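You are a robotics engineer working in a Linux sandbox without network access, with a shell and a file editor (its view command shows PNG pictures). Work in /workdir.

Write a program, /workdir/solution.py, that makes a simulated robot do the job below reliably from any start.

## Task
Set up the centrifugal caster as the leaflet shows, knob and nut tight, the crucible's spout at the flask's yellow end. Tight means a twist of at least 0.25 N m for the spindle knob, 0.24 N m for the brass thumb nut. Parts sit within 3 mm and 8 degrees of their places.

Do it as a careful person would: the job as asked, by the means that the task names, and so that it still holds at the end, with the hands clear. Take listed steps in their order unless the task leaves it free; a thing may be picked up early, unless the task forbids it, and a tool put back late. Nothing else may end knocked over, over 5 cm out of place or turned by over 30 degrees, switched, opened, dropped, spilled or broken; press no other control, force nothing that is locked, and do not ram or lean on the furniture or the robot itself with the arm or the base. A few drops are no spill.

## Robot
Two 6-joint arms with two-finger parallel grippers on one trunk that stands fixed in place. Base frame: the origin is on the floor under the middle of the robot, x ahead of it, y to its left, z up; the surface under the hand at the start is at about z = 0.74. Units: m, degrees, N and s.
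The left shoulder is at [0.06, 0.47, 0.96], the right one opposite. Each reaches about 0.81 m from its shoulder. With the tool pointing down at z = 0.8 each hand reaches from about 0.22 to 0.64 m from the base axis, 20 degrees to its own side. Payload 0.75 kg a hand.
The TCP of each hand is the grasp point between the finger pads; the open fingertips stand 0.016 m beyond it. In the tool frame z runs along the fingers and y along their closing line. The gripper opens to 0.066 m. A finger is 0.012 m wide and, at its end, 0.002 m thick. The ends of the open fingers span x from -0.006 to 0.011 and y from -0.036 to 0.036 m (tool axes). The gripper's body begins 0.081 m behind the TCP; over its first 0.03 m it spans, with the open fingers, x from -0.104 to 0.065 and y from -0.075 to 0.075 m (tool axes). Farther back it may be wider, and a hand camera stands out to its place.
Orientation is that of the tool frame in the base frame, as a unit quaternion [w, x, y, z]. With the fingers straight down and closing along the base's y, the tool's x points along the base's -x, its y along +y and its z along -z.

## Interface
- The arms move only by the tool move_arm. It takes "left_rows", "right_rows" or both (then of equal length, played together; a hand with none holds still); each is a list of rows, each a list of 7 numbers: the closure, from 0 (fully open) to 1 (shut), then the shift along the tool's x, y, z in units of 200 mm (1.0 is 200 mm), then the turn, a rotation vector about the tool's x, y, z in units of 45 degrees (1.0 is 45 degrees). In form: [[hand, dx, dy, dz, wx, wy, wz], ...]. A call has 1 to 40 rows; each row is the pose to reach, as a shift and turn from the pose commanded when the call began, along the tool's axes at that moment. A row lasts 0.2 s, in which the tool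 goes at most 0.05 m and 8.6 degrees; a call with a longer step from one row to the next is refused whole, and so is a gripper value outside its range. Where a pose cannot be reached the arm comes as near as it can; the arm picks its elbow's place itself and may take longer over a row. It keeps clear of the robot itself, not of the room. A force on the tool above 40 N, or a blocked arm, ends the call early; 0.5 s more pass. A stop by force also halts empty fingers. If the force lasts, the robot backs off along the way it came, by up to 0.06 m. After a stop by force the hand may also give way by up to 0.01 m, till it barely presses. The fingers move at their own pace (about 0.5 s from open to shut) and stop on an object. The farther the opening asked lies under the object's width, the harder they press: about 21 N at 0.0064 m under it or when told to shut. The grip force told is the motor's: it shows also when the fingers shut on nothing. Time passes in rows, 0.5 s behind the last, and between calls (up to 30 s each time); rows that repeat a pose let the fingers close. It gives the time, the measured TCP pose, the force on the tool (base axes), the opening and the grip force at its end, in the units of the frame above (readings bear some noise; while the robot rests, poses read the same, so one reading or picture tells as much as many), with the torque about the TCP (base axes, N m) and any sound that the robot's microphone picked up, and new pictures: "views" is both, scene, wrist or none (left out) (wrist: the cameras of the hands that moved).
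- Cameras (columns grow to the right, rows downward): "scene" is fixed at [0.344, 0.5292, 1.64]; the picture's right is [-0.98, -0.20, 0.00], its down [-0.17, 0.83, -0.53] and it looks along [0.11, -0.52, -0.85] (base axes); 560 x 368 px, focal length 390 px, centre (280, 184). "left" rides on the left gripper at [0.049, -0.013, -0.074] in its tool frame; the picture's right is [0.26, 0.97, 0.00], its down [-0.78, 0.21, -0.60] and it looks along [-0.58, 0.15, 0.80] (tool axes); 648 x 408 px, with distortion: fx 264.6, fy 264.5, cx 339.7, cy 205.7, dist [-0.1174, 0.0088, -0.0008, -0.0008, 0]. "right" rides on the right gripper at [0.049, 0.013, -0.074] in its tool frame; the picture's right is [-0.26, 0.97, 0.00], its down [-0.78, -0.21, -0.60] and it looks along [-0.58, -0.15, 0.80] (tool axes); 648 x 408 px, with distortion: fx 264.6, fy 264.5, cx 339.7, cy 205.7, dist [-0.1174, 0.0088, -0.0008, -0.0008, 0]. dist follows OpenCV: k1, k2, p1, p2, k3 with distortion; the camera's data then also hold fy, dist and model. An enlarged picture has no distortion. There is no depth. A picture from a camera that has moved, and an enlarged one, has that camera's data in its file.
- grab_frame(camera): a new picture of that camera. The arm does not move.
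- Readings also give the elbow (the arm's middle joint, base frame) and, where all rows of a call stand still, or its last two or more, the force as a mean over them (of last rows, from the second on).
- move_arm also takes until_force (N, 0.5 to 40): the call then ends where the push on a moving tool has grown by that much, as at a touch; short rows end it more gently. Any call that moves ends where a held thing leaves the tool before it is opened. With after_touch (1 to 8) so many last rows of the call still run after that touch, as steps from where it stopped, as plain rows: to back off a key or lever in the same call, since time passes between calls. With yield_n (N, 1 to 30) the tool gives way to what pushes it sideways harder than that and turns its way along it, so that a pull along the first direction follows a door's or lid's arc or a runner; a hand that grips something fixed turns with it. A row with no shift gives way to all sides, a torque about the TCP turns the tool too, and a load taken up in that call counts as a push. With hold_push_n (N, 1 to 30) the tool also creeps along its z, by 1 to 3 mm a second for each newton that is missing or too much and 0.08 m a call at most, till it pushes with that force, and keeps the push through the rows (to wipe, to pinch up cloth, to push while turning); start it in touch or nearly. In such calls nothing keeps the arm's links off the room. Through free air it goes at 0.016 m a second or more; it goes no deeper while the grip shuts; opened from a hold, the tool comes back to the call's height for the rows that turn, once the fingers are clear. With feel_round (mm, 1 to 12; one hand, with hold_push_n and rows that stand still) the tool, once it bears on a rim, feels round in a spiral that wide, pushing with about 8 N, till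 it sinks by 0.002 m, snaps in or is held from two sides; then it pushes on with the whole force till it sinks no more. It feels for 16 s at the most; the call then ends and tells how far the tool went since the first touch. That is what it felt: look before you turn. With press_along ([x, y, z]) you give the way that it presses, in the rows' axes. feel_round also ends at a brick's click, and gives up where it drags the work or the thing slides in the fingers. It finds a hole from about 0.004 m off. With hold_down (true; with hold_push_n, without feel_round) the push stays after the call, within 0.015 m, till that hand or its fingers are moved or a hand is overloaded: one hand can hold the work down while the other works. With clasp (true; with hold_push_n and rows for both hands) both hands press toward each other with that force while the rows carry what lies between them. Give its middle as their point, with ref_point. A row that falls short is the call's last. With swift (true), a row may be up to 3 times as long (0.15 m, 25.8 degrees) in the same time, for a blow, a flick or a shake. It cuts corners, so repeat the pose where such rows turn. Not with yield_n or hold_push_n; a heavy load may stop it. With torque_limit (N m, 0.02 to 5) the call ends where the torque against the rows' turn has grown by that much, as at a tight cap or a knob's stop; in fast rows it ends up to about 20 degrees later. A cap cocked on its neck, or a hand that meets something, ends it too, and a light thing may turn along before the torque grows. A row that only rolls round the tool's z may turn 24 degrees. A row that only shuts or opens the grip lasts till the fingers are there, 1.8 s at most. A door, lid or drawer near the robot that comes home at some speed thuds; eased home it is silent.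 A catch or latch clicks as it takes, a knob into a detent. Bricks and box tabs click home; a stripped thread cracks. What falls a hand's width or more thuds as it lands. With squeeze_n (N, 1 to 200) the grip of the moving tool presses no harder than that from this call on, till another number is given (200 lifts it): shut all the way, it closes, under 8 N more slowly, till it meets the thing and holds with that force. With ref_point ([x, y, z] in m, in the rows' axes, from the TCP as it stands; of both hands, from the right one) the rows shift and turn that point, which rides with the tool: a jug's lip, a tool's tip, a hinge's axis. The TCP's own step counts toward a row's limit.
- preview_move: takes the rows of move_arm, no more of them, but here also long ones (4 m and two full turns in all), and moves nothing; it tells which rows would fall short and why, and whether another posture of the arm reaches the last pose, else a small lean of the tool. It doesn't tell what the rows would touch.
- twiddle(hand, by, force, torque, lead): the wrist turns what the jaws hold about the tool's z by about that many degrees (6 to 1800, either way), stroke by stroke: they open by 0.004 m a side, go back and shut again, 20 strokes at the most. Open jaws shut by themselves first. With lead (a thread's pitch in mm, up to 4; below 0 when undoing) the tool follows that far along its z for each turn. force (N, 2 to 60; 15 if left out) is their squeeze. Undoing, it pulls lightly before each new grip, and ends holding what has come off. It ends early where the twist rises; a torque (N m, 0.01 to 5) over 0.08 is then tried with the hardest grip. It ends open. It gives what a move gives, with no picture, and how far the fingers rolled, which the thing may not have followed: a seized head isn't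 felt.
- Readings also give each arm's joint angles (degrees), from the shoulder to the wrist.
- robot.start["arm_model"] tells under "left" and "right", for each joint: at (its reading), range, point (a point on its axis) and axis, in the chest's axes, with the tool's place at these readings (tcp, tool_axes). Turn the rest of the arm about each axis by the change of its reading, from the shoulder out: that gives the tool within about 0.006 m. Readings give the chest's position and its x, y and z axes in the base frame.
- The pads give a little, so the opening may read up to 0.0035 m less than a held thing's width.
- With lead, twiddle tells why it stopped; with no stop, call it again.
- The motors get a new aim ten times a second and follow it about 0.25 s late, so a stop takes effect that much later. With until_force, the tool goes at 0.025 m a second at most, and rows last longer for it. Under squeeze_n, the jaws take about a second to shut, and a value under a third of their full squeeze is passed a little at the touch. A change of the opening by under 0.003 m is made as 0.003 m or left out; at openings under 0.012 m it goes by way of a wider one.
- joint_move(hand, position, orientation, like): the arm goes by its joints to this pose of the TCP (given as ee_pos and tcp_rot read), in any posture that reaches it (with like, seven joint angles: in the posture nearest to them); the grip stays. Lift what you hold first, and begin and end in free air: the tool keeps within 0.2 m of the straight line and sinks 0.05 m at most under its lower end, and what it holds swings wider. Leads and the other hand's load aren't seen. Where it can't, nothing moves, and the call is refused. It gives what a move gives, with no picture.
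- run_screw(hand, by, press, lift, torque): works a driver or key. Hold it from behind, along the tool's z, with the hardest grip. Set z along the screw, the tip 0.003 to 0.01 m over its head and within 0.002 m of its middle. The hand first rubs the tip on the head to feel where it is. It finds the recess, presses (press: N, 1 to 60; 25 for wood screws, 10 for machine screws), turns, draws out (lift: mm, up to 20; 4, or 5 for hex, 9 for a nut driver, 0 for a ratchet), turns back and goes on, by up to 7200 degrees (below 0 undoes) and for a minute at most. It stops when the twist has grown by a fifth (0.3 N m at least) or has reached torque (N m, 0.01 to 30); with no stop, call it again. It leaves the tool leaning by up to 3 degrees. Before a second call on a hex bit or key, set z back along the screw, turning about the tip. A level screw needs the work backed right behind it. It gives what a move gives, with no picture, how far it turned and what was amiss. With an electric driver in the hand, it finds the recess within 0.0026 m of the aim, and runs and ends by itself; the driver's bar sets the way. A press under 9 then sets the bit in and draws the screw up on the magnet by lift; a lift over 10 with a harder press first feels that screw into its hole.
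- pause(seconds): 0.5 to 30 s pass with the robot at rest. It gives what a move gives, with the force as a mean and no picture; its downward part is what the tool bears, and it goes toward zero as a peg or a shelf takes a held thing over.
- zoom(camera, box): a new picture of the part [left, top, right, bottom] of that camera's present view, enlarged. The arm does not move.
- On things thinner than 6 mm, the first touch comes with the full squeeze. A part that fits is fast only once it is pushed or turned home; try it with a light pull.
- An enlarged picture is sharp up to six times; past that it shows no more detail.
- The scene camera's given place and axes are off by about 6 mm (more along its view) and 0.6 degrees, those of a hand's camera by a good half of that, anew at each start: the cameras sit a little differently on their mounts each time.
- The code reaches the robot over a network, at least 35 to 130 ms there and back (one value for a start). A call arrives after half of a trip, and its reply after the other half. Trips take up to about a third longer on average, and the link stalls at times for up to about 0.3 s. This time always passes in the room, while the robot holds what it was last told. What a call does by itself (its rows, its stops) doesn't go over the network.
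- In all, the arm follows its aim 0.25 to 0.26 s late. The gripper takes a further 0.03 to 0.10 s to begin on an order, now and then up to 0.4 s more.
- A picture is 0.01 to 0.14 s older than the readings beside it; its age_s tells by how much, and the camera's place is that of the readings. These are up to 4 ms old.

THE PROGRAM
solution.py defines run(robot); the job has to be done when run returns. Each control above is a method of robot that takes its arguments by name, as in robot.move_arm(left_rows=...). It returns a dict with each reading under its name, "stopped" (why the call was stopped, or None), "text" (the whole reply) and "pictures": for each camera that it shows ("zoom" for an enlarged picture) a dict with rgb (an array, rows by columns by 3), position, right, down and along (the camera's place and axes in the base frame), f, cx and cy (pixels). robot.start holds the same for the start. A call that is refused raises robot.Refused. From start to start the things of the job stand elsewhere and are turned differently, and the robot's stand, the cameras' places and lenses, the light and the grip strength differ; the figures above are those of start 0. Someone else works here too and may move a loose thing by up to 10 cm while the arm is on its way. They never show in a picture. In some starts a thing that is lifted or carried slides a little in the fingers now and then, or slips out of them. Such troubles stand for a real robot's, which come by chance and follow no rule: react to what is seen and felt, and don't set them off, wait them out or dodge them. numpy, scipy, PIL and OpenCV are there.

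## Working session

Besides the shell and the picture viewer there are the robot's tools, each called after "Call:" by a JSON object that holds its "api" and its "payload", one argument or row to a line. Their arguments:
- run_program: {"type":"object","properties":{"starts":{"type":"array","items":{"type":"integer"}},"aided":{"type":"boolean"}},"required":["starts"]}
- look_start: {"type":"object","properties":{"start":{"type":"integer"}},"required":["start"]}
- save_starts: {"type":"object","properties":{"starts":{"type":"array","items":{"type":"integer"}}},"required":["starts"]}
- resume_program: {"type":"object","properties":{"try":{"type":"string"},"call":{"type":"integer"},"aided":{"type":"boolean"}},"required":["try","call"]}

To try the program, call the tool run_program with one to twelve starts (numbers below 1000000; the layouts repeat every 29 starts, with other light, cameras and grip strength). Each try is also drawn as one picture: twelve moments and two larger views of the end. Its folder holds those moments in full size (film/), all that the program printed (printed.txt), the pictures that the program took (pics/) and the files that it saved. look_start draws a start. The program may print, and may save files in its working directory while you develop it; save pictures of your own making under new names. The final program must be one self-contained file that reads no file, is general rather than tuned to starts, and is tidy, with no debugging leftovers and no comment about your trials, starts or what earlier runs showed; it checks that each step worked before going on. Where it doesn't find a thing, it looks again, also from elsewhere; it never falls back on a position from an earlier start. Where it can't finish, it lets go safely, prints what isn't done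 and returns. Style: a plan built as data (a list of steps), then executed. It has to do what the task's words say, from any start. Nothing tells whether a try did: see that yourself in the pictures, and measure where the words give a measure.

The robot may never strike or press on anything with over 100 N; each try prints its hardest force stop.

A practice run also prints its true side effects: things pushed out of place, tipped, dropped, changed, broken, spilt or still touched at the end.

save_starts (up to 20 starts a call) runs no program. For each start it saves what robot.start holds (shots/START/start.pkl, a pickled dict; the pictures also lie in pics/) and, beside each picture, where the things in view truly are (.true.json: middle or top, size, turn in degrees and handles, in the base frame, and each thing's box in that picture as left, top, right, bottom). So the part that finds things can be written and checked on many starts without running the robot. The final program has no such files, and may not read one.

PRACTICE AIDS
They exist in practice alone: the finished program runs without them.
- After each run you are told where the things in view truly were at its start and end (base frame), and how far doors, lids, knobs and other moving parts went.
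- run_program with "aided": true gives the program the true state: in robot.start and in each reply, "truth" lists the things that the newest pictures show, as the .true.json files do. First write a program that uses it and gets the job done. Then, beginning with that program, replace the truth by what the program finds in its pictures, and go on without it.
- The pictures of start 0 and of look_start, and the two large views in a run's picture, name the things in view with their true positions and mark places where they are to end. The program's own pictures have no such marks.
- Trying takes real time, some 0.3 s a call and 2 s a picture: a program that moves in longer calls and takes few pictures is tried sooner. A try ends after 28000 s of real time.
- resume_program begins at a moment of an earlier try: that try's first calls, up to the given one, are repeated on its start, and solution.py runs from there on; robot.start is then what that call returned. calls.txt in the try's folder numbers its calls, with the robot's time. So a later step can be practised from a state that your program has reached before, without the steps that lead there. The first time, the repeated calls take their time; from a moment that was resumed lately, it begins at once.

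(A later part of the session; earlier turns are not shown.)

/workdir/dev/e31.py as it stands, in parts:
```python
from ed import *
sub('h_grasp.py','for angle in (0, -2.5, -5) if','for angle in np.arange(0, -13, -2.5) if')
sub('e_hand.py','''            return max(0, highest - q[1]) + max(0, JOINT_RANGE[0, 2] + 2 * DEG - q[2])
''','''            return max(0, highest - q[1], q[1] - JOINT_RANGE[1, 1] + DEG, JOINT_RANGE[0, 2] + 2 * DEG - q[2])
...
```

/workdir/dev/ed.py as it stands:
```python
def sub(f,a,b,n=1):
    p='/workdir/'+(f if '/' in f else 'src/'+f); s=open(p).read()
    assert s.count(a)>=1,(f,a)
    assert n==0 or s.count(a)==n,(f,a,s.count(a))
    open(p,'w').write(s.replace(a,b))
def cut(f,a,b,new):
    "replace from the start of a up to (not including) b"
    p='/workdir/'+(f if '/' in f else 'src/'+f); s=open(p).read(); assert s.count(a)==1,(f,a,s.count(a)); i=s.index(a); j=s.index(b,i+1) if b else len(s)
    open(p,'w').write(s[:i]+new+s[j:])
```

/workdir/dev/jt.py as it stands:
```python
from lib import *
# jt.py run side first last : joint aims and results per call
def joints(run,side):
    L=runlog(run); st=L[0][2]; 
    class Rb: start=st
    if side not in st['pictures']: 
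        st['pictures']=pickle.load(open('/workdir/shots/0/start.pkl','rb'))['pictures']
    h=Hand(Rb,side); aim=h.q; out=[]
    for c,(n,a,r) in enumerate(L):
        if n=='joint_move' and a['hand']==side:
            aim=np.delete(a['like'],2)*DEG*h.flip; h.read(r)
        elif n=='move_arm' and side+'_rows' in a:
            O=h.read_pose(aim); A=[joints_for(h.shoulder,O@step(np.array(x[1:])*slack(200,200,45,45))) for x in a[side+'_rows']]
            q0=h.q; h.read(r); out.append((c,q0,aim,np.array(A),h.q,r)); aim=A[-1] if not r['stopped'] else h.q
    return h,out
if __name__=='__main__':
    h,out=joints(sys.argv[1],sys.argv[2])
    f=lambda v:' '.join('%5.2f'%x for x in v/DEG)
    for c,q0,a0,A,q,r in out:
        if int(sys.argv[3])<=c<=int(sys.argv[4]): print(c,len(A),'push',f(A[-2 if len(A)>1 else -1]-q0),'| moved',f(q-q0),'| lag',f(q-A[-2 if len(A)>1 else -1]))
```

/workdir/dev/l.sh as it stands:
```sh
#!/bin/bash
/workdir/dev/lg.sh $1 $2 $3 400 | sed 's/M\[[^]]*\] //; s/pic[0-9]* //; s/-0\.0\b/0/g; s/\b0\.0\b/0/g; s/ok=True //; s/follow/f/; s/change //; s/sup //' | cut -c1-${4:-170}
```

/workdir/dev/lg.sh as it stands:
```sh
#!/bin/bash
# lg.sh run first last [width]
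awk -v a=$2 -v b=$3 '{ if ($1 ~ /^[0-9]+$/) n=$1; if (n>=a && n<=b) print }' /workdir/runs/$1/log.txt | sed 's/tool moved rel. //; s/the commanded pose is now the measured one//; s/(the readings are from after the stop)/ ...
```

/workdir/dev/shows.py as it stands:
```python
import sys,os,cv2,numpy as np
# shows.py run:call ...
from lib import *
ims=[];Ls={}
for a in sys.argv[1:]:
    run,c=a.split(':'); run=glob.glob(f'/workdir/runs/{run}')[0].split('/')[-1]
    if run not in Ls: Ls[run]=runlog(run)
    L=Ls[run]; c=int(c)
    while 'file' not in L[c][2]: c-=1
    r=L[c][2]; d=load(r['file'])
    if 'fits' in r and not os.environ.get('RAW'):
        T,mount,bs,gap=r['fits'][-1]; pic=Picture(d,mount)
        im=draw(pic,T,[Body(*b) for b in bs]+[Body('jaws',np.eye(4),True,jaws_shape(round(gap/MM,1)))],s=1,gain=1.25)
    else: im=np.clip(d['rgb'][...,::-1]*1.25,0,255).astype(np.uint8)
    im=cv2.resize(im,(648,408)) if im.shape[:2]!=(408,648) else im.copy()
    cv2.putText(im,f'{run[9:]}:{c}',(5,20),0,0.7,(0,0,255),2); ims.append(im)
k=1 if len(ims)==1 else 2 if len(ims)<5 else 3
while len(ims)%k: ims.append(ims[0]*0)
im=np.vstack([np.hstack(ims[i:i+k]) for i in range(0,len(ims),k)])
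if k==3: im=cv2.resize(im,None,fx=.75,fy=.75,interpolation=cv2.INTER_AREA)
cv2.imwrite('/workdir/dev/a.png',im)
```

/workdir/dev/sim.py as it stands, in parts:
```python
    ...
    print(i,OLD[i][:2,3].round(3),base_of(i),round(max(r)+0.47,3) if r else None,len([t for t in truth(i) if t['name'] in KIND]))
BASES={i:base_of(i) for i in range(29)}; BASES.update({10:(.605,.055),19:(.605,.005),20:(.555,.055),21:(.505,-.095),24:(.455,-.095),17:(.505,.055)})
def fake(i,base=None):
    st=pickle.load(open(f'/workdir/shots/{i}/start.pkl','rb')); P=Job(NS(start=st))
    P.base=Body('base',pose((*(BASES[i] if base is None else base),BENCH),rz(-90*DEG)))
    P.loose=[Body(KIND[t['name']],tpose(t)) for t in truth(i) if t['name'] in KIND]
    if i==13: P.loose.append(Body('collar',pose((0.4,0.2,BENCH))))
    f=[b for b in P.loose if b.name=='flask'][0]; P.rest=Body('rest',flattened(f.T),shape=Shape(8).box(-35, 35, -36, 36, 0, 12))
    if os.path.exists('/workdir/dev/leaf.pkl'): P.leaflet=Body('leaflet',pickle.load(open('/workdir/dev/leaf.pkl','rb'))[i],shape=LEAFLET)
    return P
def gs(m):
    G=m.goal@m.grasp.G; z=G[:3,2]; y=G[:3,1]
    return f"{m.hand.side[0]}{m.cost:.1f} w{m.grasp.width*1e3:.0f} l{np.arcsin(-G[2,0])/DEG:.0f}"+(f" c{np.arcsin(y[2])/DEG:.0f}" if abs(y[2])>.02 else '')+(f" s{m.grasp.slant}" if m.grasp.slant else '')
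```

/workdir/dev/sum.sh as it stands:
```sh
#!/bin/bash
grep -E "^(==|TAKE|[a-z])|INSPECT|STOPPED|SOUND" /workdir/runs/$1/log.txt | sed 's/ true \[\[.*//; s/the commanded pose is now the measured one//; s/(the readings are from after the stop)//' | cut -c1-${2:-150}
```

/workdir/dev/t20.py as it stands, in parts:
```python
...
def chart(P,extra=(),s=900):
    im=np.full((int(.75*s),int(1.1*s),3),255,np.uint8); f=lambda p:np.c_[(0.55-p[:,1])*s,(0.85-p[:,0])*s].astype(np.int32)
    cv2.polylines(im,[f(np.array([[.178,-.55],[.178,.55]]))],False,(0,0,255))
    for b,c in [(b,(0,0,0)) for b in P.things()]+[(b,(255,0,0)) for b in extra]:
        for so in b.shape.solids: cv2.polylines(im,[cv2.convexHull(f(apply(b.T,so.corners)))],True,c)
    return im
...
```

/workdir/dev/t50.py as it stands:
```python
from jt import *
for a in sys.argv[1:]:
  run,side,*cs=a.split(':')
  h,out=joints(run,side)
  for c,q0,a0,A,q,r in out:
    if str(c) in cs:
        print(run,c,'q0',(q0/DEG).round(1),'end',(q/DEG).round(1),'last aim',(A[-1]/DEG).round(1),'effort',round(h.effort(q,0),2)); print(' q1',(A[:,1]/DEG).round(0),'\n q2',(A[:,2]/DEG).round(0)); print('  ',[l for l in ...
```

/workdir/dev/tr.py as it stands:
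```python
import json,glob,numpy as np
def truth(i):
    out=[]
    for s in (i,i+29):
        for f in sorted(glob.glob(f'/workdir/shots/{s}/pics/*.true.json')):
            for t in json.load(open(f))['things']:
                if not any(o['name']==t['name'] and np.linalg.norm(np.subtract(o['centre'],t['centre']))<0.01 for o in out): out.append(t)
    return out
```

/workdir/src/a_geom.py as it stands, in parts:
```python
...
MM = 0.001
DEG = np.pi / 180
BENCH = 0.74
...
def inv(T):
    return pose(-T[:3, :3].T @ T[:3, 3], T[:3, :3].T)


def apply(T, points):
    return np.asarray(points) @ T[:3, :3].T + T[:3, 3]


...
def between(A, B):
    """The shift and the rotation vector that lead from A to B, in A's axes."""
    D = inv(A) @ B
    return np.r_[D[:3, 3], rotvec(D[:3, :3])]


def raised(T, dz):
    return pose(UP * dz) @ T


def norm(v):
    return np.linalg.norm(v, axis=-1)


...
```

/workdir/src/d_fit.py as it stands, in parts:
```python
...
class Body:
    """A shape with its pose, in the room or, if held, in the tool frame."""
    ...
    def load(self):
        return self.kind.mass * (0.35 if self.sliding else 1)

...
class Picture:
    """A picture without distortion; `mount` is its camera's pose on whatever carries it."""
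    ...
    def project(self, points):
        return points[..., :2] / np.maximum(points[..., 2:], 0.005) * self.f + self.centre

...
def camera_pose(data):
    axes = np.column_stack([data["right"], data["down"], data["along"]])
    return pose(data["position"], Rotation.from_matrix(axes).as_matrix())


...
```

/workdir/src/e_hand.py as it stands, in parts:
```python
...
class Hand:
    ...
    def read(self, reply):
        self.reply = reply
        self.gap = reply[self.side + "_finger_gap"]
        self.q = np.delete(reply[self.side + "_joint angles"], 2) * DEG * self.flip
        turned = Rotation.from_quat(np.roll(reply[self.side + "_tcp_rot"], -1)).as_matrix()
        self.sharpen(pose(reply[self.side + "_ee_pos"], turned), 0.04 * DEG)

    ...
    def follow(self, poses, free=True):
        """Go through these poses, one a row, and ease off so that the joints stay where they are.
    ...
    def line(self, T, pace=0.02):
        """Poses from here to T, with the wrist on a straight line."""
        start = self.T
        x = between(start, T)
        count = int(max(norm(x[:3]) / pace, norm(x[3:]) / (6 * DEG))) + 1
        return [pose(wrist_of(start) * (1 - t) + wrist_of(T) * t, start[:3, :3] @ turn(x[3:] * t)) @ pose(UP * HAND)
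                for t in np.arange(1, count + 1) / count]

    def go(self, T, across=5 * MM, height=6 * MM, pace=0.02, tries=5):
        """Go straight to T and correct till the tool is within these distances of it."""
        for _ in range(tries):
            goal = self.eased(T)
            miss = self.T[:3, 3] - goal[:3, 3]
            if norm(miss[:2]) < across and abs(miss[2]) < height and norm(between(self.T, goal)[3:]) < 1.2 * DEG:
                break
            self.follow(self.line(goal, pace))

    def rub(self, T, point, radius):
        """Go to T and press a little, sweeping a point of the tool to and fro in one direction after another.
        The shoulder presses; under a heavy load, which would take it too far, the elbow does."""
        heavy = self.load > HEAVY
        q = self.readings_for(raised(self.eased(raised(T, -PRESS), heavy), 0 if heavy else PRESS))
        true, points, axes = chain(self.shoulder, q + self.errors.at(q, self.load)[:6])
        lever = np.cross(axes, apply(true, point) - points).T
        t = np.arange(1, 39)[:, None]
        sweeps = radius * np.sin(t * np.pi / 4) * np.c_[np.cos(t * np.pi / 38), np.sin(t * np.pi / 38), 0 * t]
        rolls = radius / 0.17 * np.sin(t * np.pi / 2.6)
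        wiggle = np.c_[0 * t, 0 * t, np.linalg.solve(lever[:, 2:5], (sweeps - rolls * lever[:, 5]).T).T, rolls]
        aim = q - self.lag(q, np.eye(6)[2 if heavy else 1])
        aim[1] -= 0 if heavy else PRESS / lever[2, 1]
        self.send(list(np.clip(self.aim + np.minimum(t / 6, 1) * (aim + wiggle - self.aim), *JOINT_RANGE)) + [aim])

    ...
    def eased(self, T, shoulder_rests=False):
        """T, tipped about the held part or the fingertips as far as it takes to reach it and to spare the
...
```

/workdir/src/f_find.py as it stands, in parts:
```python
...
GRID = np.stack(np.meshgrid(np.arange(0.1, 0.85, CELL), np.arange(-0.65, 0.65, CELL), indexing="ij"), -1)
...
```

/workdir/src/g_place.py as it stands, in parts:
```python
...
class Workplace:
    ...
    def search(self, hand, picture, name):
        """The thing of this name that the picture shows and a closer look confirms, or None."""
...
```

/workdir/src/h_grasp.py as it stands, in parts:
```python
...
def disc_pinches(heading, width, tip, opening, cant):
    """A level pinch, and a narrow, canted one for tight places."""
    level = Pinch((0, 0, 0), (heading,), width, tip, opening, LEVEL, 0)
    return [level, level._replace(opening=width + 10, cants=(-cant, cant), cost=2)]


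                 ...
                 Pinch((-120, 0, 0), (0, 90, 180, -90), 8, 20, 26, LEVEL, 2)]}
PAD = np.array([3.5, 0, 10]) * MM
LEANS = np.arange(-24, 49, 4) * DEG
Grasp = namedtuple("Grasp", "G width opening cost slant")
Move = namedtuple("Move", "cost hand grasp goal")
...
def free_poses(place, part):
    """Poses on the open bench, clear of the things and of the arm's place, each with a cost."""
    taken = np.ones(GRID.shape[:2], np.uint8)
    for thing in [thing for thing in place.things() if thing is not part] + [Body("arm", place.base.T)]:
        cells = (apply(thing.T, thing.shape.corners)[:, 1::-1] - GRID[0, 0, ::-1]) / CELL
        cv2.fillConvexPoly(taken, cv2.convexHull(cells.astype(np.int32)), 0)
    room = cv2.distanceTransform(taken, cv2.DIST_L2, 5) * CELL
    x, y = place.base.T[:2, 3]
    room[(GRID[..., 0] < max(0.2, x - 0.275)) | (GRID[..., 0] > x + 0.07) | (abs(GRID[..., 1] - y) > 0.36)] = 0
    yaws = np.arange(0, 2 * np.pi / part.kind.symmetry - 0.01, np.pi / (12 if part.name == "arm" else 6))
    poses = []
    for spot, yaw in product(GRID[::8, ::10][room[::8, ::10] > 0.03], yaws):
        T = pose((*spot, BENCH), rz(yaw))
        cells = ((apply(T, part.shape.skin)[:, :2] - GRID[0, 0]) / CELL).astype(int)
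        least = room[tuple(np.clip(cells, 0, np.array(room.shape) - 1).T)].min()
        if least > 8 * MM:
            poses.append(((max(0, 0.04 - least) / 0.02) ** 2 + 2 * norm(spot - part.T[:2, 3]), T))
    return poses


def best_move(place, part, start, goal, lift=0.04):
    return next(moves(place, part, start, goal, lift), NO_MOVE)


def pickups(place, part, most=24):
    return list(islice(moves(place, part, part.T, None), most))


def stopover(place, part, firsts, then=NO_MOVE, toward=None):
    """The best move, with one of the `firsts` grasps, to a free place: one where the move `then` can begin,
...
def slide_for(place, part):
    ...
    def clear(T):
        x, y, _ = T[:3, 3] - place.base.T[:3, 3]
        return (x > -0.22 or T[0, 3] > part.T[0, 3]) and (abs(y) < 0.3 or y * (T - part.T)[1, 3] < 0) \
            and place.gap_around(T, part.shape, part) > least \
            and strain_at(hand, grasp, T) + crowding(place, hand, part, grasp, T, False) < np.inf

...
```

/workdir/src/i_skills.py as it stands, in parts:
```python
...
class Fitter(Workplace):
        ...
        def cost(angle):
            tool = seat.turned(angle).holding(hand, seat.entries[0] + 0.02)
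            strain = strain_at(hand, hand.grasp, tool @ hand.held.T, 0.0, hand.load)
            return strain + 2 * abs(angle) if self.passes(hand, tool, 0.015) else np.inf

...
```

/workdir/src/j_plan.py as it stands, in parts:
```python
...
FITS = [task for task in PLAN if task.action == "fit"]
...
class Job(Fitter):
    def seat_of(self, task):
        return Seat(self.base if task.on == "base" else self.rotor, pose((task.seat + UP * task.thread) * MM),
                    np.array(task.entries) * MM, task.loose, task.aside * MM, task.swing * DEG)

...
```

View /workdir/runs/031_start46/film.png

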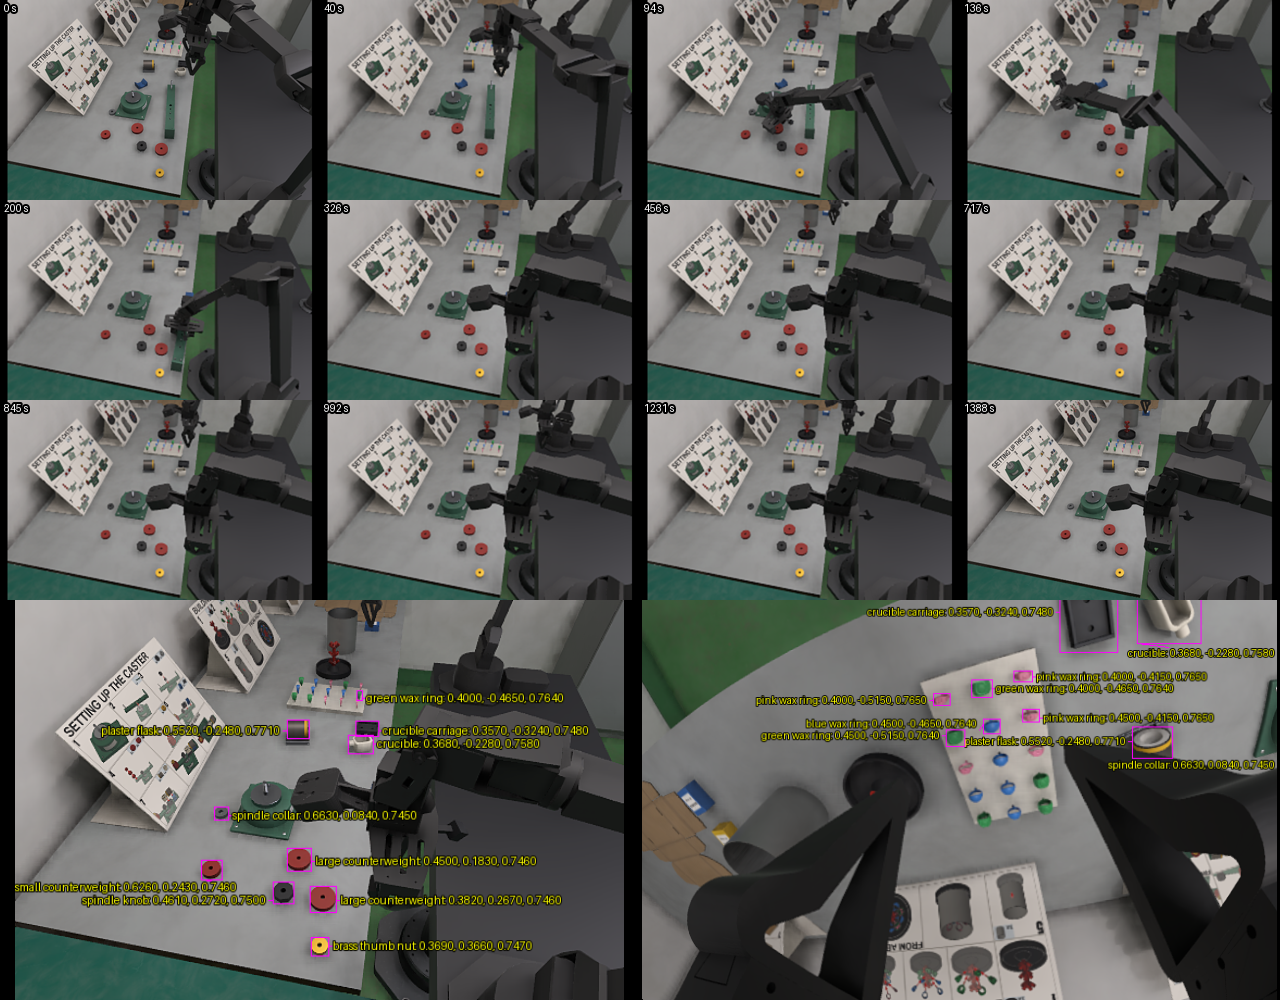

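```bash
cd /workdir/dev && cat > t55.py <<'EOF'
from sim import *
for i in range(29):
    st=pickle.load(open(f'/workdir/shots/{i}/start.pkl','rb')); d=st['pictures']['scene']; pic=Picture(d); C=camera_pose(d)
    xs=np.arange(0.1,0.36,0.002); res=[]
    for y in np.arange(-0.4,0.5,0.02):
        uv=pic.project(apply(inv(C),np.c_[xs,0*xs+y,0*xs+BENCH])).astype(np.float32)
        t=cv2.remap(pic.tone,uv[None],None,cv2.INTER_LINEAR)[0]; ref=np.median(t[-15:],0)
        if abs(ref[0]-ref[2])>0.15 or ref.mean()<4.6: continue
        bad=np.flatnonzero(norm(t-ref)>0.35)
        if len(bad): res.append(xs[bad.max()])
    print(i,np.round(BASES[i],3),np.percentile(res,[10,30,50]).round(3),round(BASES[i][0]-np.percentile(res,30),3))
EOF
python3 t55.py; python3 t50.py 031_start46:left:72:73:76; python3 shows.py 031_start46:69 031_start46:71 031_start46:125 031_start46:129
```

```text
0 [0.555 0.055] [0.284 0.284 0.286] 0.271
1 [ 0.505 -0.095] [0.238 0.238 0.24 ] 0.267
2 [0.505 0.005] [0.252 0.278 0.321] 0.227
3 [0.555 0.005] [0.276 0.28  0.28 ] 0.275
4 [0.455 0.005] [0.262 0.263 0.284] 0.192
5 [0.455 0.005] [0.198 0.25  0.254] 0.205
6 [0.455 0.055] [0.188 0.188 0.202] 0.267
7 [0.505 0.105] [0.252 0.335 0.358] 0.17
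8 [0.505 0.055] [0.248 0.25  0.27 ] 0.255
9 [0.555 0.005] [0.286 0.287 0.288] 0.268
10 [0.605 0.055] [0.334 0.334 0.334] 0.271
11 [0.555 0.005] [0.278 0.278 0.278] 0.277
12 [0.505 0.055] [0.248 0.256 0.308] 0.249
13 [0.505 0.055] [0.212 0.213 0.28 ] 0.292
14 [ 0.505 -0.045] [0.244 0.288 0.334] 0.217
15 [ 0.505 -0.045] [0.224 0.284 0.306] 0.221
16 [ 0.455 -0.095] [0.185 0.271 0.296] 0.184
17 [0.505 0.055] [0.286 0.286 0.286] 0.219
18 [0.455 0.005] [0.182 0.199 0.273] 0.256
19 [0.605 0.005] [0.358 0.358 0.358] 0.247
20 [0.555 0.055] [0.28 0.28 0.28] 0.275
21 [ 0.505 -0.095] [0.246 0.248 0.321] 0.257
22 [ 0.455 -0.045] [0.197 0.277 0.3  ] 0.178
23 [ 0.555 -0.045] [0.284 0.286 0.286] 0.269
24 [ 0.455 -0.095] [0.242 0.282 0.326] 0.173
25 [0.505 0.055] [0.24  0.316 0.33 ] 0.189
26 [0.555 0.055] [0.294 0.296 0.358] 0.259
27 [0.555 0.055] [0.294 0.294 0.294] 0.261
28 [0.505 0.155] [0.234 0.236 0.318] 0.269
031_start46 72 q0 [-24.   63.8  48.  -33.   40.   35. ] end [-24.   63.8  48.3 -34.   39.6  35.7] last aim [-24.   62.3  47.8 -33.9  39.7  35.8] effort 0.81
 q1 [63. 64. 64. 62.] 
 q2 [48. 48. 48. 48.]
   []
031_start46 73 q0 [-24.   63.8  48.3 -34.   39.6  35.7] end [-24.   63.8  48.3 -33.8  39.5  35.6] last aim [-24.   62.3  47.8 -33.8  39.7  35.7] effort 0.81
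 q1 [64. 64. 62.] 
 q2 [47. 47. 48.]
   []
031_start46 76 q0 [-24.   64.   47.8 -33.6  40.1  35.7] end [-23.9  63.9  48.  -33.7  39.8  35.3] last aim [-23.9  62.5  47.8 -33.8  39.7  35.8] effort 0.81
 q1 [63. 63. 62.] 
 q2 [48. 48. 48.]
   []
```

View /workdir/dev/a.png

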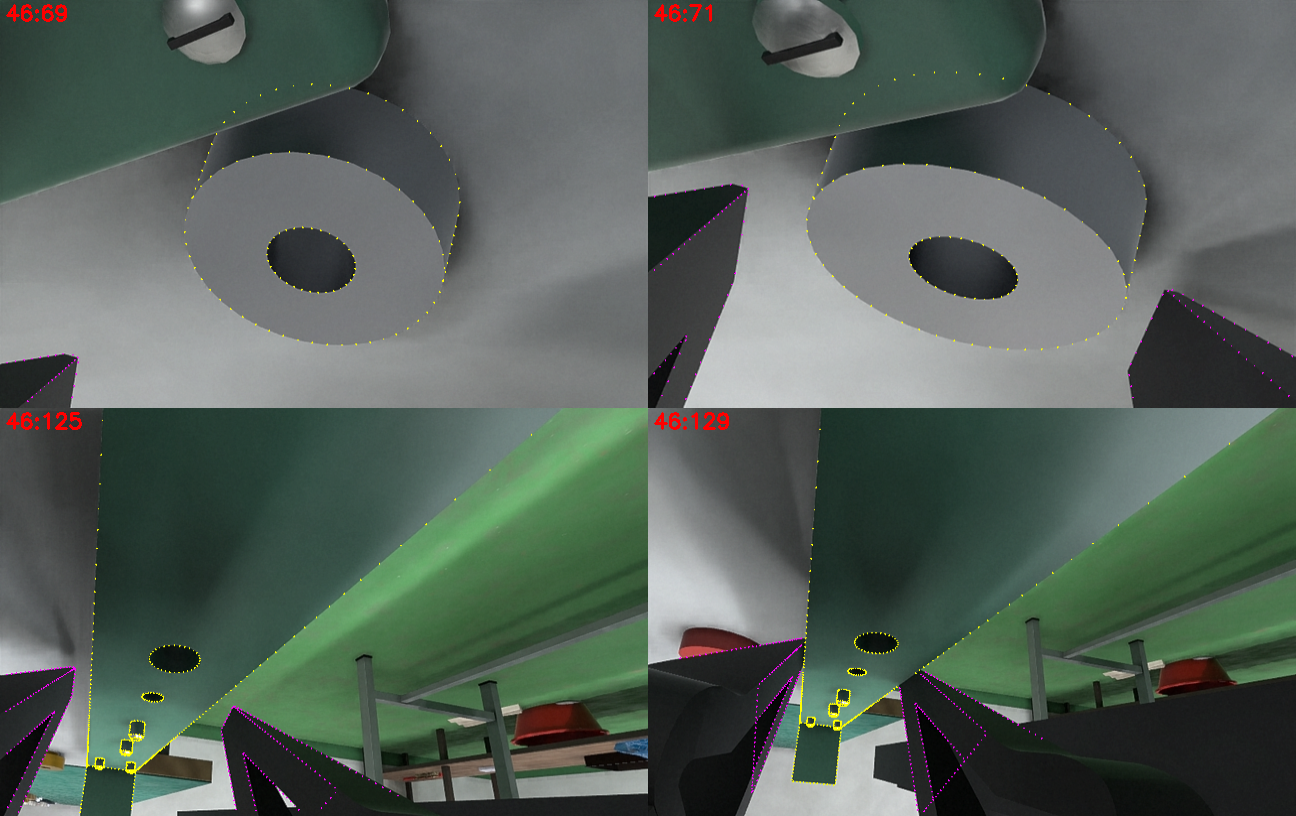

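```bash
cd /workdir/dev && cat > t56.py <<'EOF'
import glob,re,sys,numpy as np,collections
rows=[]
for f in sorted(sum((glob.glob(f'/workdir/runs/{r}*/log.txt') for r in sys.argv[1:]),[])):
    L=open(f).read().split('\n'); take=None
    for i,l in enumerate(L):
        if l.startswith('TAKE'): take=l
        if take and ' grip 0 ' in l:
            n=0
            while 'follow' in L[i-1-n]: n+=1
            if n:
                m=[list(map(float,re.search(r'miss \(([^)]*)\)',L[i-k]).group(1).split())) for k in range(n,0,-1)]
                rows.append((f.split('/')[3],l.split()[0],take[5:60],n,np.array(m)))
            take=None
print(collections.Counter(r[3] for r in rows))
print('first z',np.mean([r[4][0,2] for r in rows]).round(2),np.std([r[4][0,2] for r in rows]).round(2))
for r in rows:
    if r[3]>=4: print(*r[:3],'z',r[4][:,2],'xy',np.hypot(*r[4][:,:2].T).round(1))
EOF
python3 t56.py 029 030 031
```

```text
Counter({1: 228, 2: 75, 3: 25, 4: 13, 5: 10})
first z -0.15 1.28
029_start48 60 small weight l cost 0.4 w40 lean 28 cant 0 slant 0 at ( z [ 0.4 -2.1 -1.4  2.6 -1.2] xy [2.1 1.  1.6 1.5 0.7]
029_start48 90 carriage r cost 1.9 w50 lean 4 cant 0 slant 0 at (542.0 z [2.  2.2 1.7 0.8] xy [1.1 1.3 0.7 0.7]
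029_start48 821 crucible r cost 5.4 w53 lean 32 cant 0 slant 0 at (464. z [-1.8  3.3 -1.6  1.6 -1.4] xy [0.7 1.7 0.4 1.2 0.8]
029_start50 118 collar r cost 0.0 w32 lean 12 cant 0 slant 0 at (379.1  z [ 2.7 -1.4 -1.5  0.4] xy [0.4 0.5 0.1 1.2]
029_start55 298 large weight l cost 1.6 w52 lean 20 cant 0 slant 0 at ( z [2.3 2.1 1.4 0.1] xy [1.4 2.3 1.1 0.2]
029_start68 135 arm l cost 52.3 w40 lean 24 cant 4 slant 0 at (466.2 23 z [-1.5 -1.5  0.1 -1.4 -0.1] xy [1.9 0.1 1.5 1.5 1.1]
029_start68 197 collar l cost 1.7 w32 lean 36 cant 0 slant 0 at (402.4  z [-1.3 -0.8  1.5  1.1] xy [1.  1.7 1.3 0.5]
029_start68 503 small weight l cost 1.8 w40 lean 24 cant -0 slant 0 at  z [-1.8 -1.7  1.9  0. ] xy [0.7 1.4 1.2 0.3]
029_start68 891 crucible r cost 7.2 w53 lean 48 cant 0 slant 0 at (599. z [  8.8   7.9   6.8 -10.4  -1.6] xy [2.  2.3 2.  2.1 1.1]
030_start40 419 small weight l cost 0.6 w40 lean 16 cant 0 slant 0 at ( z [-1.5 -1.5 -1.6 -0.8] xy [0.6 0.8 0.4 0.8]
030_start40 716 flask r cost 2.5 w50 lean 20 cant 0 slant 0 at (470.7 - z [-1.4  3.1  1.7  1.4  0.5] xy [1.4 2.  0.4 0.6 1.1]
030_start43 369 small weight l cost 2.4 w40 lean 40 cant 0 slant 0 at ( z [ 6.4  6.2  5.4 -1.2 -1. ] xy [1.8 2.7 2.5 2.  1.9]
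030_start52 407 small weight l cost 0.7 w40 lean 24 cant 0 slant 0 at ( z [-1.5 -1.6 -1.4 -0.5] xy [0.3 1.  0.7 0.9]
030_start55 321 large weight l cost 0.1 w52 lean 20 cant 0 slant 0 at ( z [1.6 2.1 1.6 1.1] xy [1.3 1.9 1.5 1.2]
030_start55 588 cradle l cost 0.6 w56 lean 16 cant 0 slant 0 at (440.0  z [-3.  -1.3  0.1 -0. ] xy [1.8 0.6 1.6 1. ]
030_start66 722 flask r cost 3.0 w50 lean 4 cant -8 slant 0 at (590.4 - z [-1.6 -1.8  1.9  2.7  2.6] xy [0.7 1.3 1.3 1.  1.8]
031_start42 615 cradle r cost 1.3 w40 lean 28 cant 0 slant 0 at (654.4  z [-2.4 -2.1 -1.7  1.8  1.3] xy [1.5 1.6 2.2 0.8 1.5]
031_start46 77 collar l cost 1.1 w32 lean 36 cant -7 slant 0 at (658.1 z [2.3 2.4 2.6 2.4 2.2] xy [0.8 1.  0.3 1.  0.9]
031_start47 646 flask r cost 0.9 w50 lean 4 cant 0 slant 0 at (526.3 -2 z [-4.4  1.3 -0.4  1.9  0.4] xy [0.8 0.6 1.7 1.7 0.5]
031_start49 707 flask r cost 2.5 w50 lean 28 cant -8 slant 0 at (557.0  z [-1.3  2.4  2.  -0.4] xy [1.1 1.2 1.  1. ]
031_start53 341 small weight r cost 0.6 w40 lean 24 cant 0 slant 0 at ( z [ 1.2  1.9  1.6 -0.4] xy [1.  1.6 1.5 0.7]
031_start56 90 carriage r cost 1.9 w50 lean 28 cant 0 slant 0 at (573. z [ 1.4 -1.8 -1.4 -1. ] xy [1.2 0.6 0.8 0.8]
031_start57 655 crucible l cost 1.7 w38 lean 24 cant 0 slant 0 at (322. z [-3.1 -3.   2.9 -0.8] xy [1.4 1.2 0.9 1. ]
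```

```bash
cd /workdir && grep -h "TAKE" runs/031*/log.txt | grep -E "collar|weight|nut|knob" | grep -v "cant -\?0 " ; dev/sum.sh 031_start42 | head -8; dev/l.sh 031_start60 128 150 200 | cut -c1-200
```

```text
TAKE collar l cost 1.2 w32 lean 28 cant -7 slant 0 at (625.3 106.5 740.0) to (420.0 -50.0 740.0)
TAKE collar l cost 1.1 w32 lean 36 cant -7 slant 0 at (658.1 140.1 740.0) to (340.0 -125.0 740.0)
== DONE locate base: call 15 t=23.3
== DONE find parts: call 45 t=70.0
TAKE collar l cost 1.2 w32 lean 28 cant -7 slant 0 at (625.3 106.5 740.0) to (420.0 -50.0 740.0)
TAKE carriage r cost 1.9 w50 lean 12 cant 0 slant 0 at (529.4 -72.1 740.0) to (420.0 -150.0 740.0)
== DONE make room for arm: call 81 t=137.7
TAKE arm l cost 3.3 w40 lean 24 cant 4 slant 0 at (339.7 93.1 740.0) to (518.4 72.3 802.0)
  INSPECT arm miss (0.9 0.1 0.2)(0.2 0.1 0.3) sup 0.89
== DONE fit arm: call 111 t=199.9
  128 l f 2 to (310.9 185.5 762.9) miss (-0.5 -0.2 1.1)(-0.3 0.1 0) F(-1.2 1.1 0) gap 53.0/0.1
  129 l collar 0.90/115 (-0.2 -0.2 0.3)(-0.1 0 0)
  130 l f 2 to (311.1 185.6 758.8) miss (-0.6 -0.2 -0.9)(0.1 0.3 -0.1) F(0.7 -1.6 0.1) gap 53.0/0.1
  131 l grip 0 F(0.1 -1.8 -0.7) gap 30.8/33.4
  132 l f 3 to (310.7 185.2 779.9) miss (-0.4 -0.1 -1.5)(0.1 0.2 -0.1) F(1.5 -4.3 -2.7) gap 30.8/32.9
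  133 l held collar 0.95/96 (-0.1 0 0)(-0.1 -0.1 0.1) at (311.9 186.7 760.7) tilt 0.4 true [[0.316, 0.186, 0.766] y69.0 t0 z[0.76, 0.771]]
  134 l f 2 to (310.3 185.0 798.6) miss (0 -0.1 -1.3)(0.1 0.1 -0.1) F(1.2 -3.4 -2.1) gap 30.8/33.2
   STOPPED move_arm stopped in row 10 (left hand): the held thing left the tool; 
  135 l f 20 to (493.7 4.8 887.9) miss (-67.8 95.2 -47.8)(0.2 -0.1 47.8) F(-0.2 -0.4 0.1) gap 0/25.8
fit the collar: the left arm stopped: stopped in row 10 (left hand): the held thing left the tool; 
== RECOVER: call 135 t=227.8
  136 l grip 12 F(0.2 -1.4 -0.6) gap 12.1/0
  137 JUMP
  138 r grip 62 F(-1.3 -0.7 -2.2) gap 61.9/0.1
  139 l grip 66 F(0.6 -0.6 -1.2) gap 66.0/0.1
  140 l f 11 to (360.0 100.0 1020.0) miss (0.9 0.7 0.4)(0.2 0.2 0) F(2.5 -2.5 1.3) gap 66.0/0.1
  142 l f 8 to (290.0 20.0 1020.0) miss (0.4 -0.7 -1.1)(0.1 0 0.2) F(5.2 -9.9 4.4) gap 66.0/0
  144 l base 0.74/450 (-0.3 0.5 1.2)(0 0.2 0)
TAKE collar l cost 0.9 w32 lean 28 cant 0 slant 0 at (400.8 116.4 740.0) to (497.3 0.9 814.0)
  146 l grip 52 F(4.6 -10.1 3.6) gap 52.0/0.1
  147 l f 12 to (399.2 115.9 818.8) miss (-0.4 1.0 0.3)(-0.2 0.1 -0.2) F(0.8 -0.3 0.1) gap 52.0/0.1
  148 l collar 0.82/115 (0.9 0.7 -0.3)(0 0 0)
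  149 l f 4 to (398.3 115.3 782.8) miss (0.3 2.0 -1.1)(0.3 0 -0.1) F(0.7 -2.5 -0.7) gap 52.0/0.1
  150 l collar 0.86/115 (-0.3 -0.5 0)(0 0 0)
```

```bash
cd /workdir/dev && cat > t57.py <<'EOF'
import glob,re,sys,numpy as np,collections
n=0
for f in sorted(glob.glob(f'/workdir/runs/*/log.txt')):
    L=open(f).read().split('\n'); take=None; n+=sum(l.startswith('TAKE') for l in L)
    T={int(l.split()[0]):float(l.split()[1]) for l in open(f.replace('log.txt','calls.txt')) if l[0].isdigit()}
    g=None;k=0
    for i,l in enumerate(L):
        if l.startswith('TAKE'): take=l;k+=1
        if ' grip 0 ' in l: g=int(l.split()[0])
        if 'STOPPED' in l and 'left the tool' in l:
            nx=[x for x in L[i+1:i+4] if re.match(r'  \d',x)][:1]
            c=int(nx[0].split()[0]) if nx else 0
            print(f.split('/')[3],k,take and take[5:],'|',c,'dt',round(T.get(c,0)-T.get(g,0),1),nx[0][:95] if nx else '',[x[10:] for x in L[i+1:i+2] if 'SOUND' in x])
print(n)
EOF
python3 t57.py; ls /workdir/runs | wc -l
```

```text
014_start4 0 None | 68 dt 1.8   68 r follow 4 to (250.0 -32.6 792.7) miss (3.6 6.8 7.8)(1.3 -0.9 0.0) F(-1.0 -2.5 0.1) M[0.19 []
016_start12 0 None | 46 dt 4.4   46 l follow 13 to (516.5 40.8 898.5) miss (-131.2 12.1 -62.8)(-1.2 0.1 -1.6) F(3.4 -2.0 0.6)  []
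021_start2 2 arm r cost 3.8 w40 lean 24 cant -4 slant 0 at (279.6 -15.2 740.0) to (499.9 1.9 802.0) | 132 dt 59.7   132 r follow 6 to (494.4 -33.0 893.0) miss (-26.1 -25.8 -62.8)(-7.6 8.6 -0.0) F(-0.7 -3.8 7.5 []
026_start61 8 large weight l cost 0.2 w52 lean 20 cant -0 slant 0 at (420.7 22.7 740.0) to (551.4 110.7 826.1) | 441 dt 3.8   441 l follow 5 to (420.3 23.5 859.8) miss (0.9 -2.9 5.0)(-0.9 -0.4 0.1) F(-0.9 1.1 -0.1) M[0. []
026_start68 4 arm l cost 14.1 w40 lean 43 cant 8 slant 0 at (461.7 76.1 740.0) to (598.6 43.1 802.0) | 141 dt 21.0   141 l grip 50 F(-11.6 6.3 0.4) M[-0.17, -0.13, 0.12] gap 50.3/0.0 []
028_start48 3 arm r cost 14.2 w40 lean 43 cant -8 slant 0 at (412.1 42.6 740.0) to (611.6 12.3 802.0) | 109 dt 28.3   109 l grip 62 F(-1.6 -1.0 -1.9) M[-0.04, -0.12, 0.0] gap 62.3/0.0 []
029_start68 6 arm l cost 13.4 w40 lean 43 cant 8 slant 0 at (461.0 136.5 739.9) to (597.0 46.8 802.0) | 178 dt 56.6   178 l grip 50 F(-4.2 2.5 1.1) M[-0.08, 0.08, -0.05] gap 50.0/0.2 []
029_start68 11 small weight l cost 1.8 w40 lean 24 cant -0 slant 0 at (601.2 248.4 740.0) to (599.8 166.6 838.4) | 504 dt 1.5   504 l follow 3 to (600.2 249.1 781.2) miss (0.1 -1.0 1.8)(-0.3 -0.1 -0.2) F(2.2 -1.2 -1.6) M[ []
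031_start46 5 arm l cost 5.2 w40 lean 40 cant 4 slant 0 at (321.0 173.3 740.1) to (571.5 75.2 802.0) | 130 dt 4.1   130 l follow 4 to (320.5 193.5 843.0) miss (1.4 -0.2 6.1)(-0.1 -0.4 0.0) F(-2.4 2.0 -0.3) M[- ['eard: thud, thud, thud']
031_start60 4 collar l cost 1.0 w32 lean 28 cant 0 slant 0 at (310.9 185.1 740.0) to (497.3 0.9 814.0) | 135 dt 6.3   135 l follow 20 to (493.7 4.8 887.9) miss (-67.8 95.2 -47.8)(0.2 -0.1 47.8) F(-0.2 -0.4 0.1)  []
626
96
```

```bash
cd /workdir && cat > /tmp/e5.py <<'EOF'
import sys; sys.path.insert(0,'/workdir/dev')
from ed import *
sub('h_grasp.py','''    """Poses on the open bench, clear of the things and of the arm's place, each with a cost."""''','''    """Poses on the open bench, clear of the things, the arm's place and the bench's edge, each with a cost."""''')
sub('h_grasp.py','''    room[(GRID[..., 0] < max(0.2, x - 0.275)) | (GRID''','''    room[(GRID[..., 0] < max(0.2, x - TO_EDGE + 0.01)) | (GRID''')
sub('h_grasp.py','''        if least > 8 * MM:
            poses.append(((max(0, 0.04 - least) / 0.02) ** 2 + 2 * norm(spot - part.T[:2, 3]), T))
''','''        brink = max(0, x - TO_EDGE + 0.11 - spot[0])
        if least > 8 * MM and brink < 0.06:
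            poses.append(((max(0, 0.04 - least) / 0.02) ** 2 + (brink / 0.03) ** 2 + 2 * norm(spot - part.T[:2, 3]), T))
''')
sub('h_grasp.py','(x > -0.22 or T[0, 3]','(x > 0.06 - TO_EDGE or T[0, 3]')
sub('h_grasp.py','''PAD = np.array([3.5, 0, 10]) * MM
''','''PAD = np.array([3.5, 0, 10]) * MM
TO_EDGE = 0.275  # from the caster's spindle to the front of the bench that it is bolted to
''')
sub('h_grasp.py','level._replace(opening=width + 10, cants=(-cant, cant), cost=2)','level._replace(tip=tip - 1, opening=width + 10, cants=(-cant, cant), cost=4)')
cut('e_hand.py','    def go(self','    def rub(','''    def go(self, T, across=5 * MM, height=6 * MM, pace=0.02, tries=5):
        """Go straight to T and correct till the tool is within these distances of it, aiming beyond it where
        friction keeps the tool too high or too low."""
        beyond = 0.0
        for attempt in range(tries):
            goal = self.eased(T)
            miss = self.T[:3, 3] - goal[:3, 3]
            if norm(miss[:2]) < across and abs(miss[2]) < height and norm(between(self.T, goal)[3:]) < 1.2 * DEG:
                break
            beyond -= 0.5 * np.clip(miss[2], -3 * MM, 3 * MM) * (attempt > 1)
            self.follow(self.line(raised(goal, beyond), pace))

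''')
EOF
python3 /tmp/e5.py && dev/mk.sh dev/full.py && cd dev && sed -i 's/,17:(.505,.055)/,17:(.555,.055)/' sim.py && (python3 t20.py 0 1 2 3 4 5 6 7 8 9 10 11 12 13 14 > /tmp/a.txt & python3 t20.py 15 16 17 18 19 20 21 22 23 24 25 26 27 28 > /tmp/b.txt; wait; cat /tmp/a.txt /tmp/b.txt | sed 's/ w[0-9]* l-\?[0-9]*//g' | cut -c1-420)
```

```text
0 [0.555 0.055] | arm l6.0 c4; carriage r3.9; crucible r5.2 c-7; <flask r3.6 c22 to [ 0.5  -0.25] y90> 9s
1 [ 0.505 -0.095] <collar l0.6 to [ 0.38 -0.03] y-75> <large weight l0.5 to [0.54 0.12] y45> <carriage r1.4 to [ 0.42 -0.33] y90> | <knob l0.1 to [ 0.34 -0.03] y90> <cradle r1.6 to [ 0.38 -0.2 ] y-150> 13s
2 [0.505 0.005] <small weight l0.4 to [0.44 0.25] y60> | arm r3.7 c-4; 10s
3 [0.555 0.005] <large weight l1.0 to [ 0.42 -0.03] y-150> <carriage r0.6 to [ 0.58 -0.28] y0> | arm r6.2 c-4; [l l40 82] <flask r3.3 to [ 0.4  -0.08] y-90> 14s
4 [0.455 0.005] <large weight l0.6 to [0.32 0.2 ] y-105> | <arm r1.0 c8 to [ 0.28 -0.  ] y-75> 18s
5 [0.455 0.005] | arm r4.2 c8; <cradle r1.1 to [ 0.32 -0.08] y30> 8s
6 [0.455 0.055] | slide <arm l54.3 to [0.55 0.19] y118> <arm l3.7 to [0.28 0.12] y-105> 11s
7 [0.505 0.105] | <crucible r0.4 to [ 0.34 -0.1 ] y-90> <flask r3.7 to [ 0.52 -0.2 ] y120> 11s
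8 [0.505 0.055] <large weight l0.2 to [0.5  0.37] y-45> <small weight r1.5 to [ 0.4 -0. ] y180> | crucible r3.5; 17s
9 [0.555 0.005] <large weight l-0.1 to [0.56 0.22] y105> <small weight l1.2 to [0.6 0.3] y-60> <carriage r3.4 to [ 0.46 -0.15] y90> | arm r6.1 c-4; [l l40 82] <flask r3.1 to [ 0.61 -0.29] y-146> 12s
10 [0.605 0.055] <small weight l0.3 to [0.6  0.27] y-60> | slide <arm r48.3 to [ 0.42 -0.1 ] y172> <arm r7.7 to [0.46 0.07] y-105> arm l14.0 c8; [l l40 75] cradle r12.8 c-7; carriage r5.4; <crucible r1.6 to [ 0.44 -0.28] y180> crucible r7.2; <flask r3.7 to [ 0.46 -0.25] y120> flask r7.0 c-8; 16s
11 [0.555 0.005] | **arm no pick** [l l40 82] 7s
12 [0.505 0.055] <small weight l0.6 to [0.36 0.1 ] y75> <carriage r1.2 to [ 0.36 -0.  ] y-90> | flask r3.6 c-8; 16s
13 [0.505 0.055] <carriage r1.8 to [ 0.4  -0.15] y150> | <cradle r1.2 to [ 0.36 -0.05] y90> 11s
14 [ 0.505 -0.045] <large weight r1.6 to [ 0.38 -0.  ] y165> | 21s
15 [ 0.505 -0.045] <large weight l0.1 to [0.46 0.17] y-30> <small weight l0.7 to [0.54 0.25] y-90> | 12s
16 [ 0.455 -0.095] <large weight l0.1 to [0.44 0.12] y-45> <cradle r0.2 to [ 0.42 -0.38] y0> | 10s
17 [0.555 0.055] <large weight l-0.0 to [0.56 0.3 ] y-30> <cradle r1.0 to [ 0.46 -0.18] y60> | <arm l4.4 to [0.38 0.05] y-105> arm l5.3 c4; **collar no pick** carriage r4.1; crucible r5.1; <flask r1.9 to [ 0.55 -0.25] y-169> 15s
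18 [0.455 0.005] <collar l0.6 to [0.5  0.27] y180> | 18s
19 [0.605 0.005] <small weight l0.9 to [0.48 0.02] y120> <carriage r2.6 to [ 0.42 -0.23] y-120> | arm r17.0 c-8; [l l48 52] <cradle r1.5 to [ 0.64 -0.3 ] y180> cradle r5.4 c7; carriage r3.8; crucible r5.8; <flask r2.5 c8 to [ 0.53 -0.22] y-168> flask r4.5 c-8; 11s
20 [0.555 0.055] <small weight l0.1 to [0.46 0.2 ] y75> <carriage r1.6 to [ 0.56 -0.2 ] y150> | arm l5.9 c4; <cradle r0.4 to [ 0.46 -0.1 ] y-60> carriage r3.6; crucible r4.9; <flask r3.6 c8 to [ 0.5  -0.25] y90> 15s
21 [ 0.505 -0.095] <small weight l0.3 to [0.5  0.12] y30> <carriage r0.4 to [ 0.38 -0.28] y-120> | <knob l-0.0 to [0.34 0.05] y-135> 7s
22 [ 0.455 -0.045] <collar l0.1 to [0.32 0.02] y90> | <arm r3.6 c4 to [ 0.28 -0.03] y-75> 11s
23 [ 0.555 -0.045] <carriage r1.5 to [ 0.6  -0.33] y90> <cradle r0.7 to [ 0.48 -0.18] y180> | arm r4.0 c-4; knob l3.6; 8s
24 [ 0.455 -0.095] | 8s
25 [0.505 0.055] <large weight l0.3 to [0.4  0.22] y135> <carriage r1.2 to [ 0.44 -0.2 ] y90> <cradle r0.6 to [ 0.52 -0.23] y0> | <flask r3.7 to [ 0.52 -0.25] y90> 21s
26 [0.555 0.055] <flask r4.1 to [ 0.58 -0.25] y-60> | arm l5.9 c4; <cradle l0.2 to [0.4  0.05] y-90> carriage r4.2; crucible r5.6 c-7; 13s
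27 [0.555 0.055] <large weight l0.2 to [0.56 0.37] y150> <carriage r2.0 to [ 0.54 -0.25] y180> | arm l6.4 c4; carriage r3.6; crucible r5.0; <flask r3.7 to [ 0.54 -0.25] y120> 18s
28 [0.505 0.155] <carriage r0.9 to [0.4  0.02] y-60> | <cradle r2.0 to [0.36 0.12] y-120> <flask r3.2 to [ 0.38 -0.05] y0> 21s
```

```bash
cd /workdir/dev && cat > t58.py <<'EOF'
from t20 import *
ims=[]
for i in (11,17):
    P=fake(i); part=[b for b in P.loose if b.name=='arm'][0]; seat=P.seat_of(FITS[0])
    ideal=best_move(P,part,None,seat.T,0.068); print(i,'ideal',gs(ideal),'direct',best_move(P,part,part.T,seat.T,0.068).cost)
    firsts=pickups(P,part); print([gs(m._replace(goal=part.T)) for m in firsts[:5]])
    d=stopover(P,part,firsts,ideal); print(d.cost,d.hand and (gs(d),d.goal[:2,3]))
    L=P.loose; P.loose=[part]; e=stopover(P,part,firsts,ideal); print('alone',e.cost,e.hand and (gs(e),e.goal[:2,3]), 'direct alone',best_move(P,part,part.T,seat.T,0.068).cost); P.loose=L
    ims.append(chart(P,[Body('arm',m.goal) for m in (d,e) if m.hand],s=600))
cv2.imwrite('a.png',np.hstack(ims))
EOF
python3 t58.py; ../dev/sum.sh 030_start40 | head -8
```

```text
11 ideal r4.7 w40 l44 c-4 direct inf
['l1.7 w40 l28', 'l1.8 w40 l24 c-4', 'l1.9 w40 l32', 'l2.0 w40 l28 c-4', 'l2.2 w40 l36']
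inf None
alone 6.4405506111746735 ('l6.4 w40 l32', array([ 0.36 , -0.175])) direct alone inf
17 ideal l4.2 w40 l40 c4 direct inf
['l0.4 w40 l16', 'l0.4 w40 l20', 'l0.5 w40 l12', 'l0.6 w40 l24', 'l0.7 w40 l8']
4.438770218910193 ('l4.4 w40 l12', array([0.38, 0.05]))
alone 2.2012958290008244 ('l2.2 w40 l16', array([0.4 , 0.15])) direct alone inf
== DONE locate base: call 28 t=57.0
== DONE find parts: call 62 t=116.5
== DONE make room for arm: call 62 t=116.5
TAKE arm l cost 8.8 w40 lean 28 cant 0 slant 0 at (546.4 129.8 740.0) to (460.0 125.0 740.0)
TAKE arm l cost 21.9 w40 lean 40 cant -8 slant 0 at (461.6 123.4 740.0) to (557.5 8.8 802.0)
  INSPECT arm miss (0.9 0.1 0.2)(0.3 0.4 1.0) sup 0.89
== DONE fit arm: call 123 t=254.3
TAKE collar l cost 1.4 w32 lean 36 cant 0 slant 0 at (349.3 28.0 740.0) to (557.5 8.8 814.0)
```

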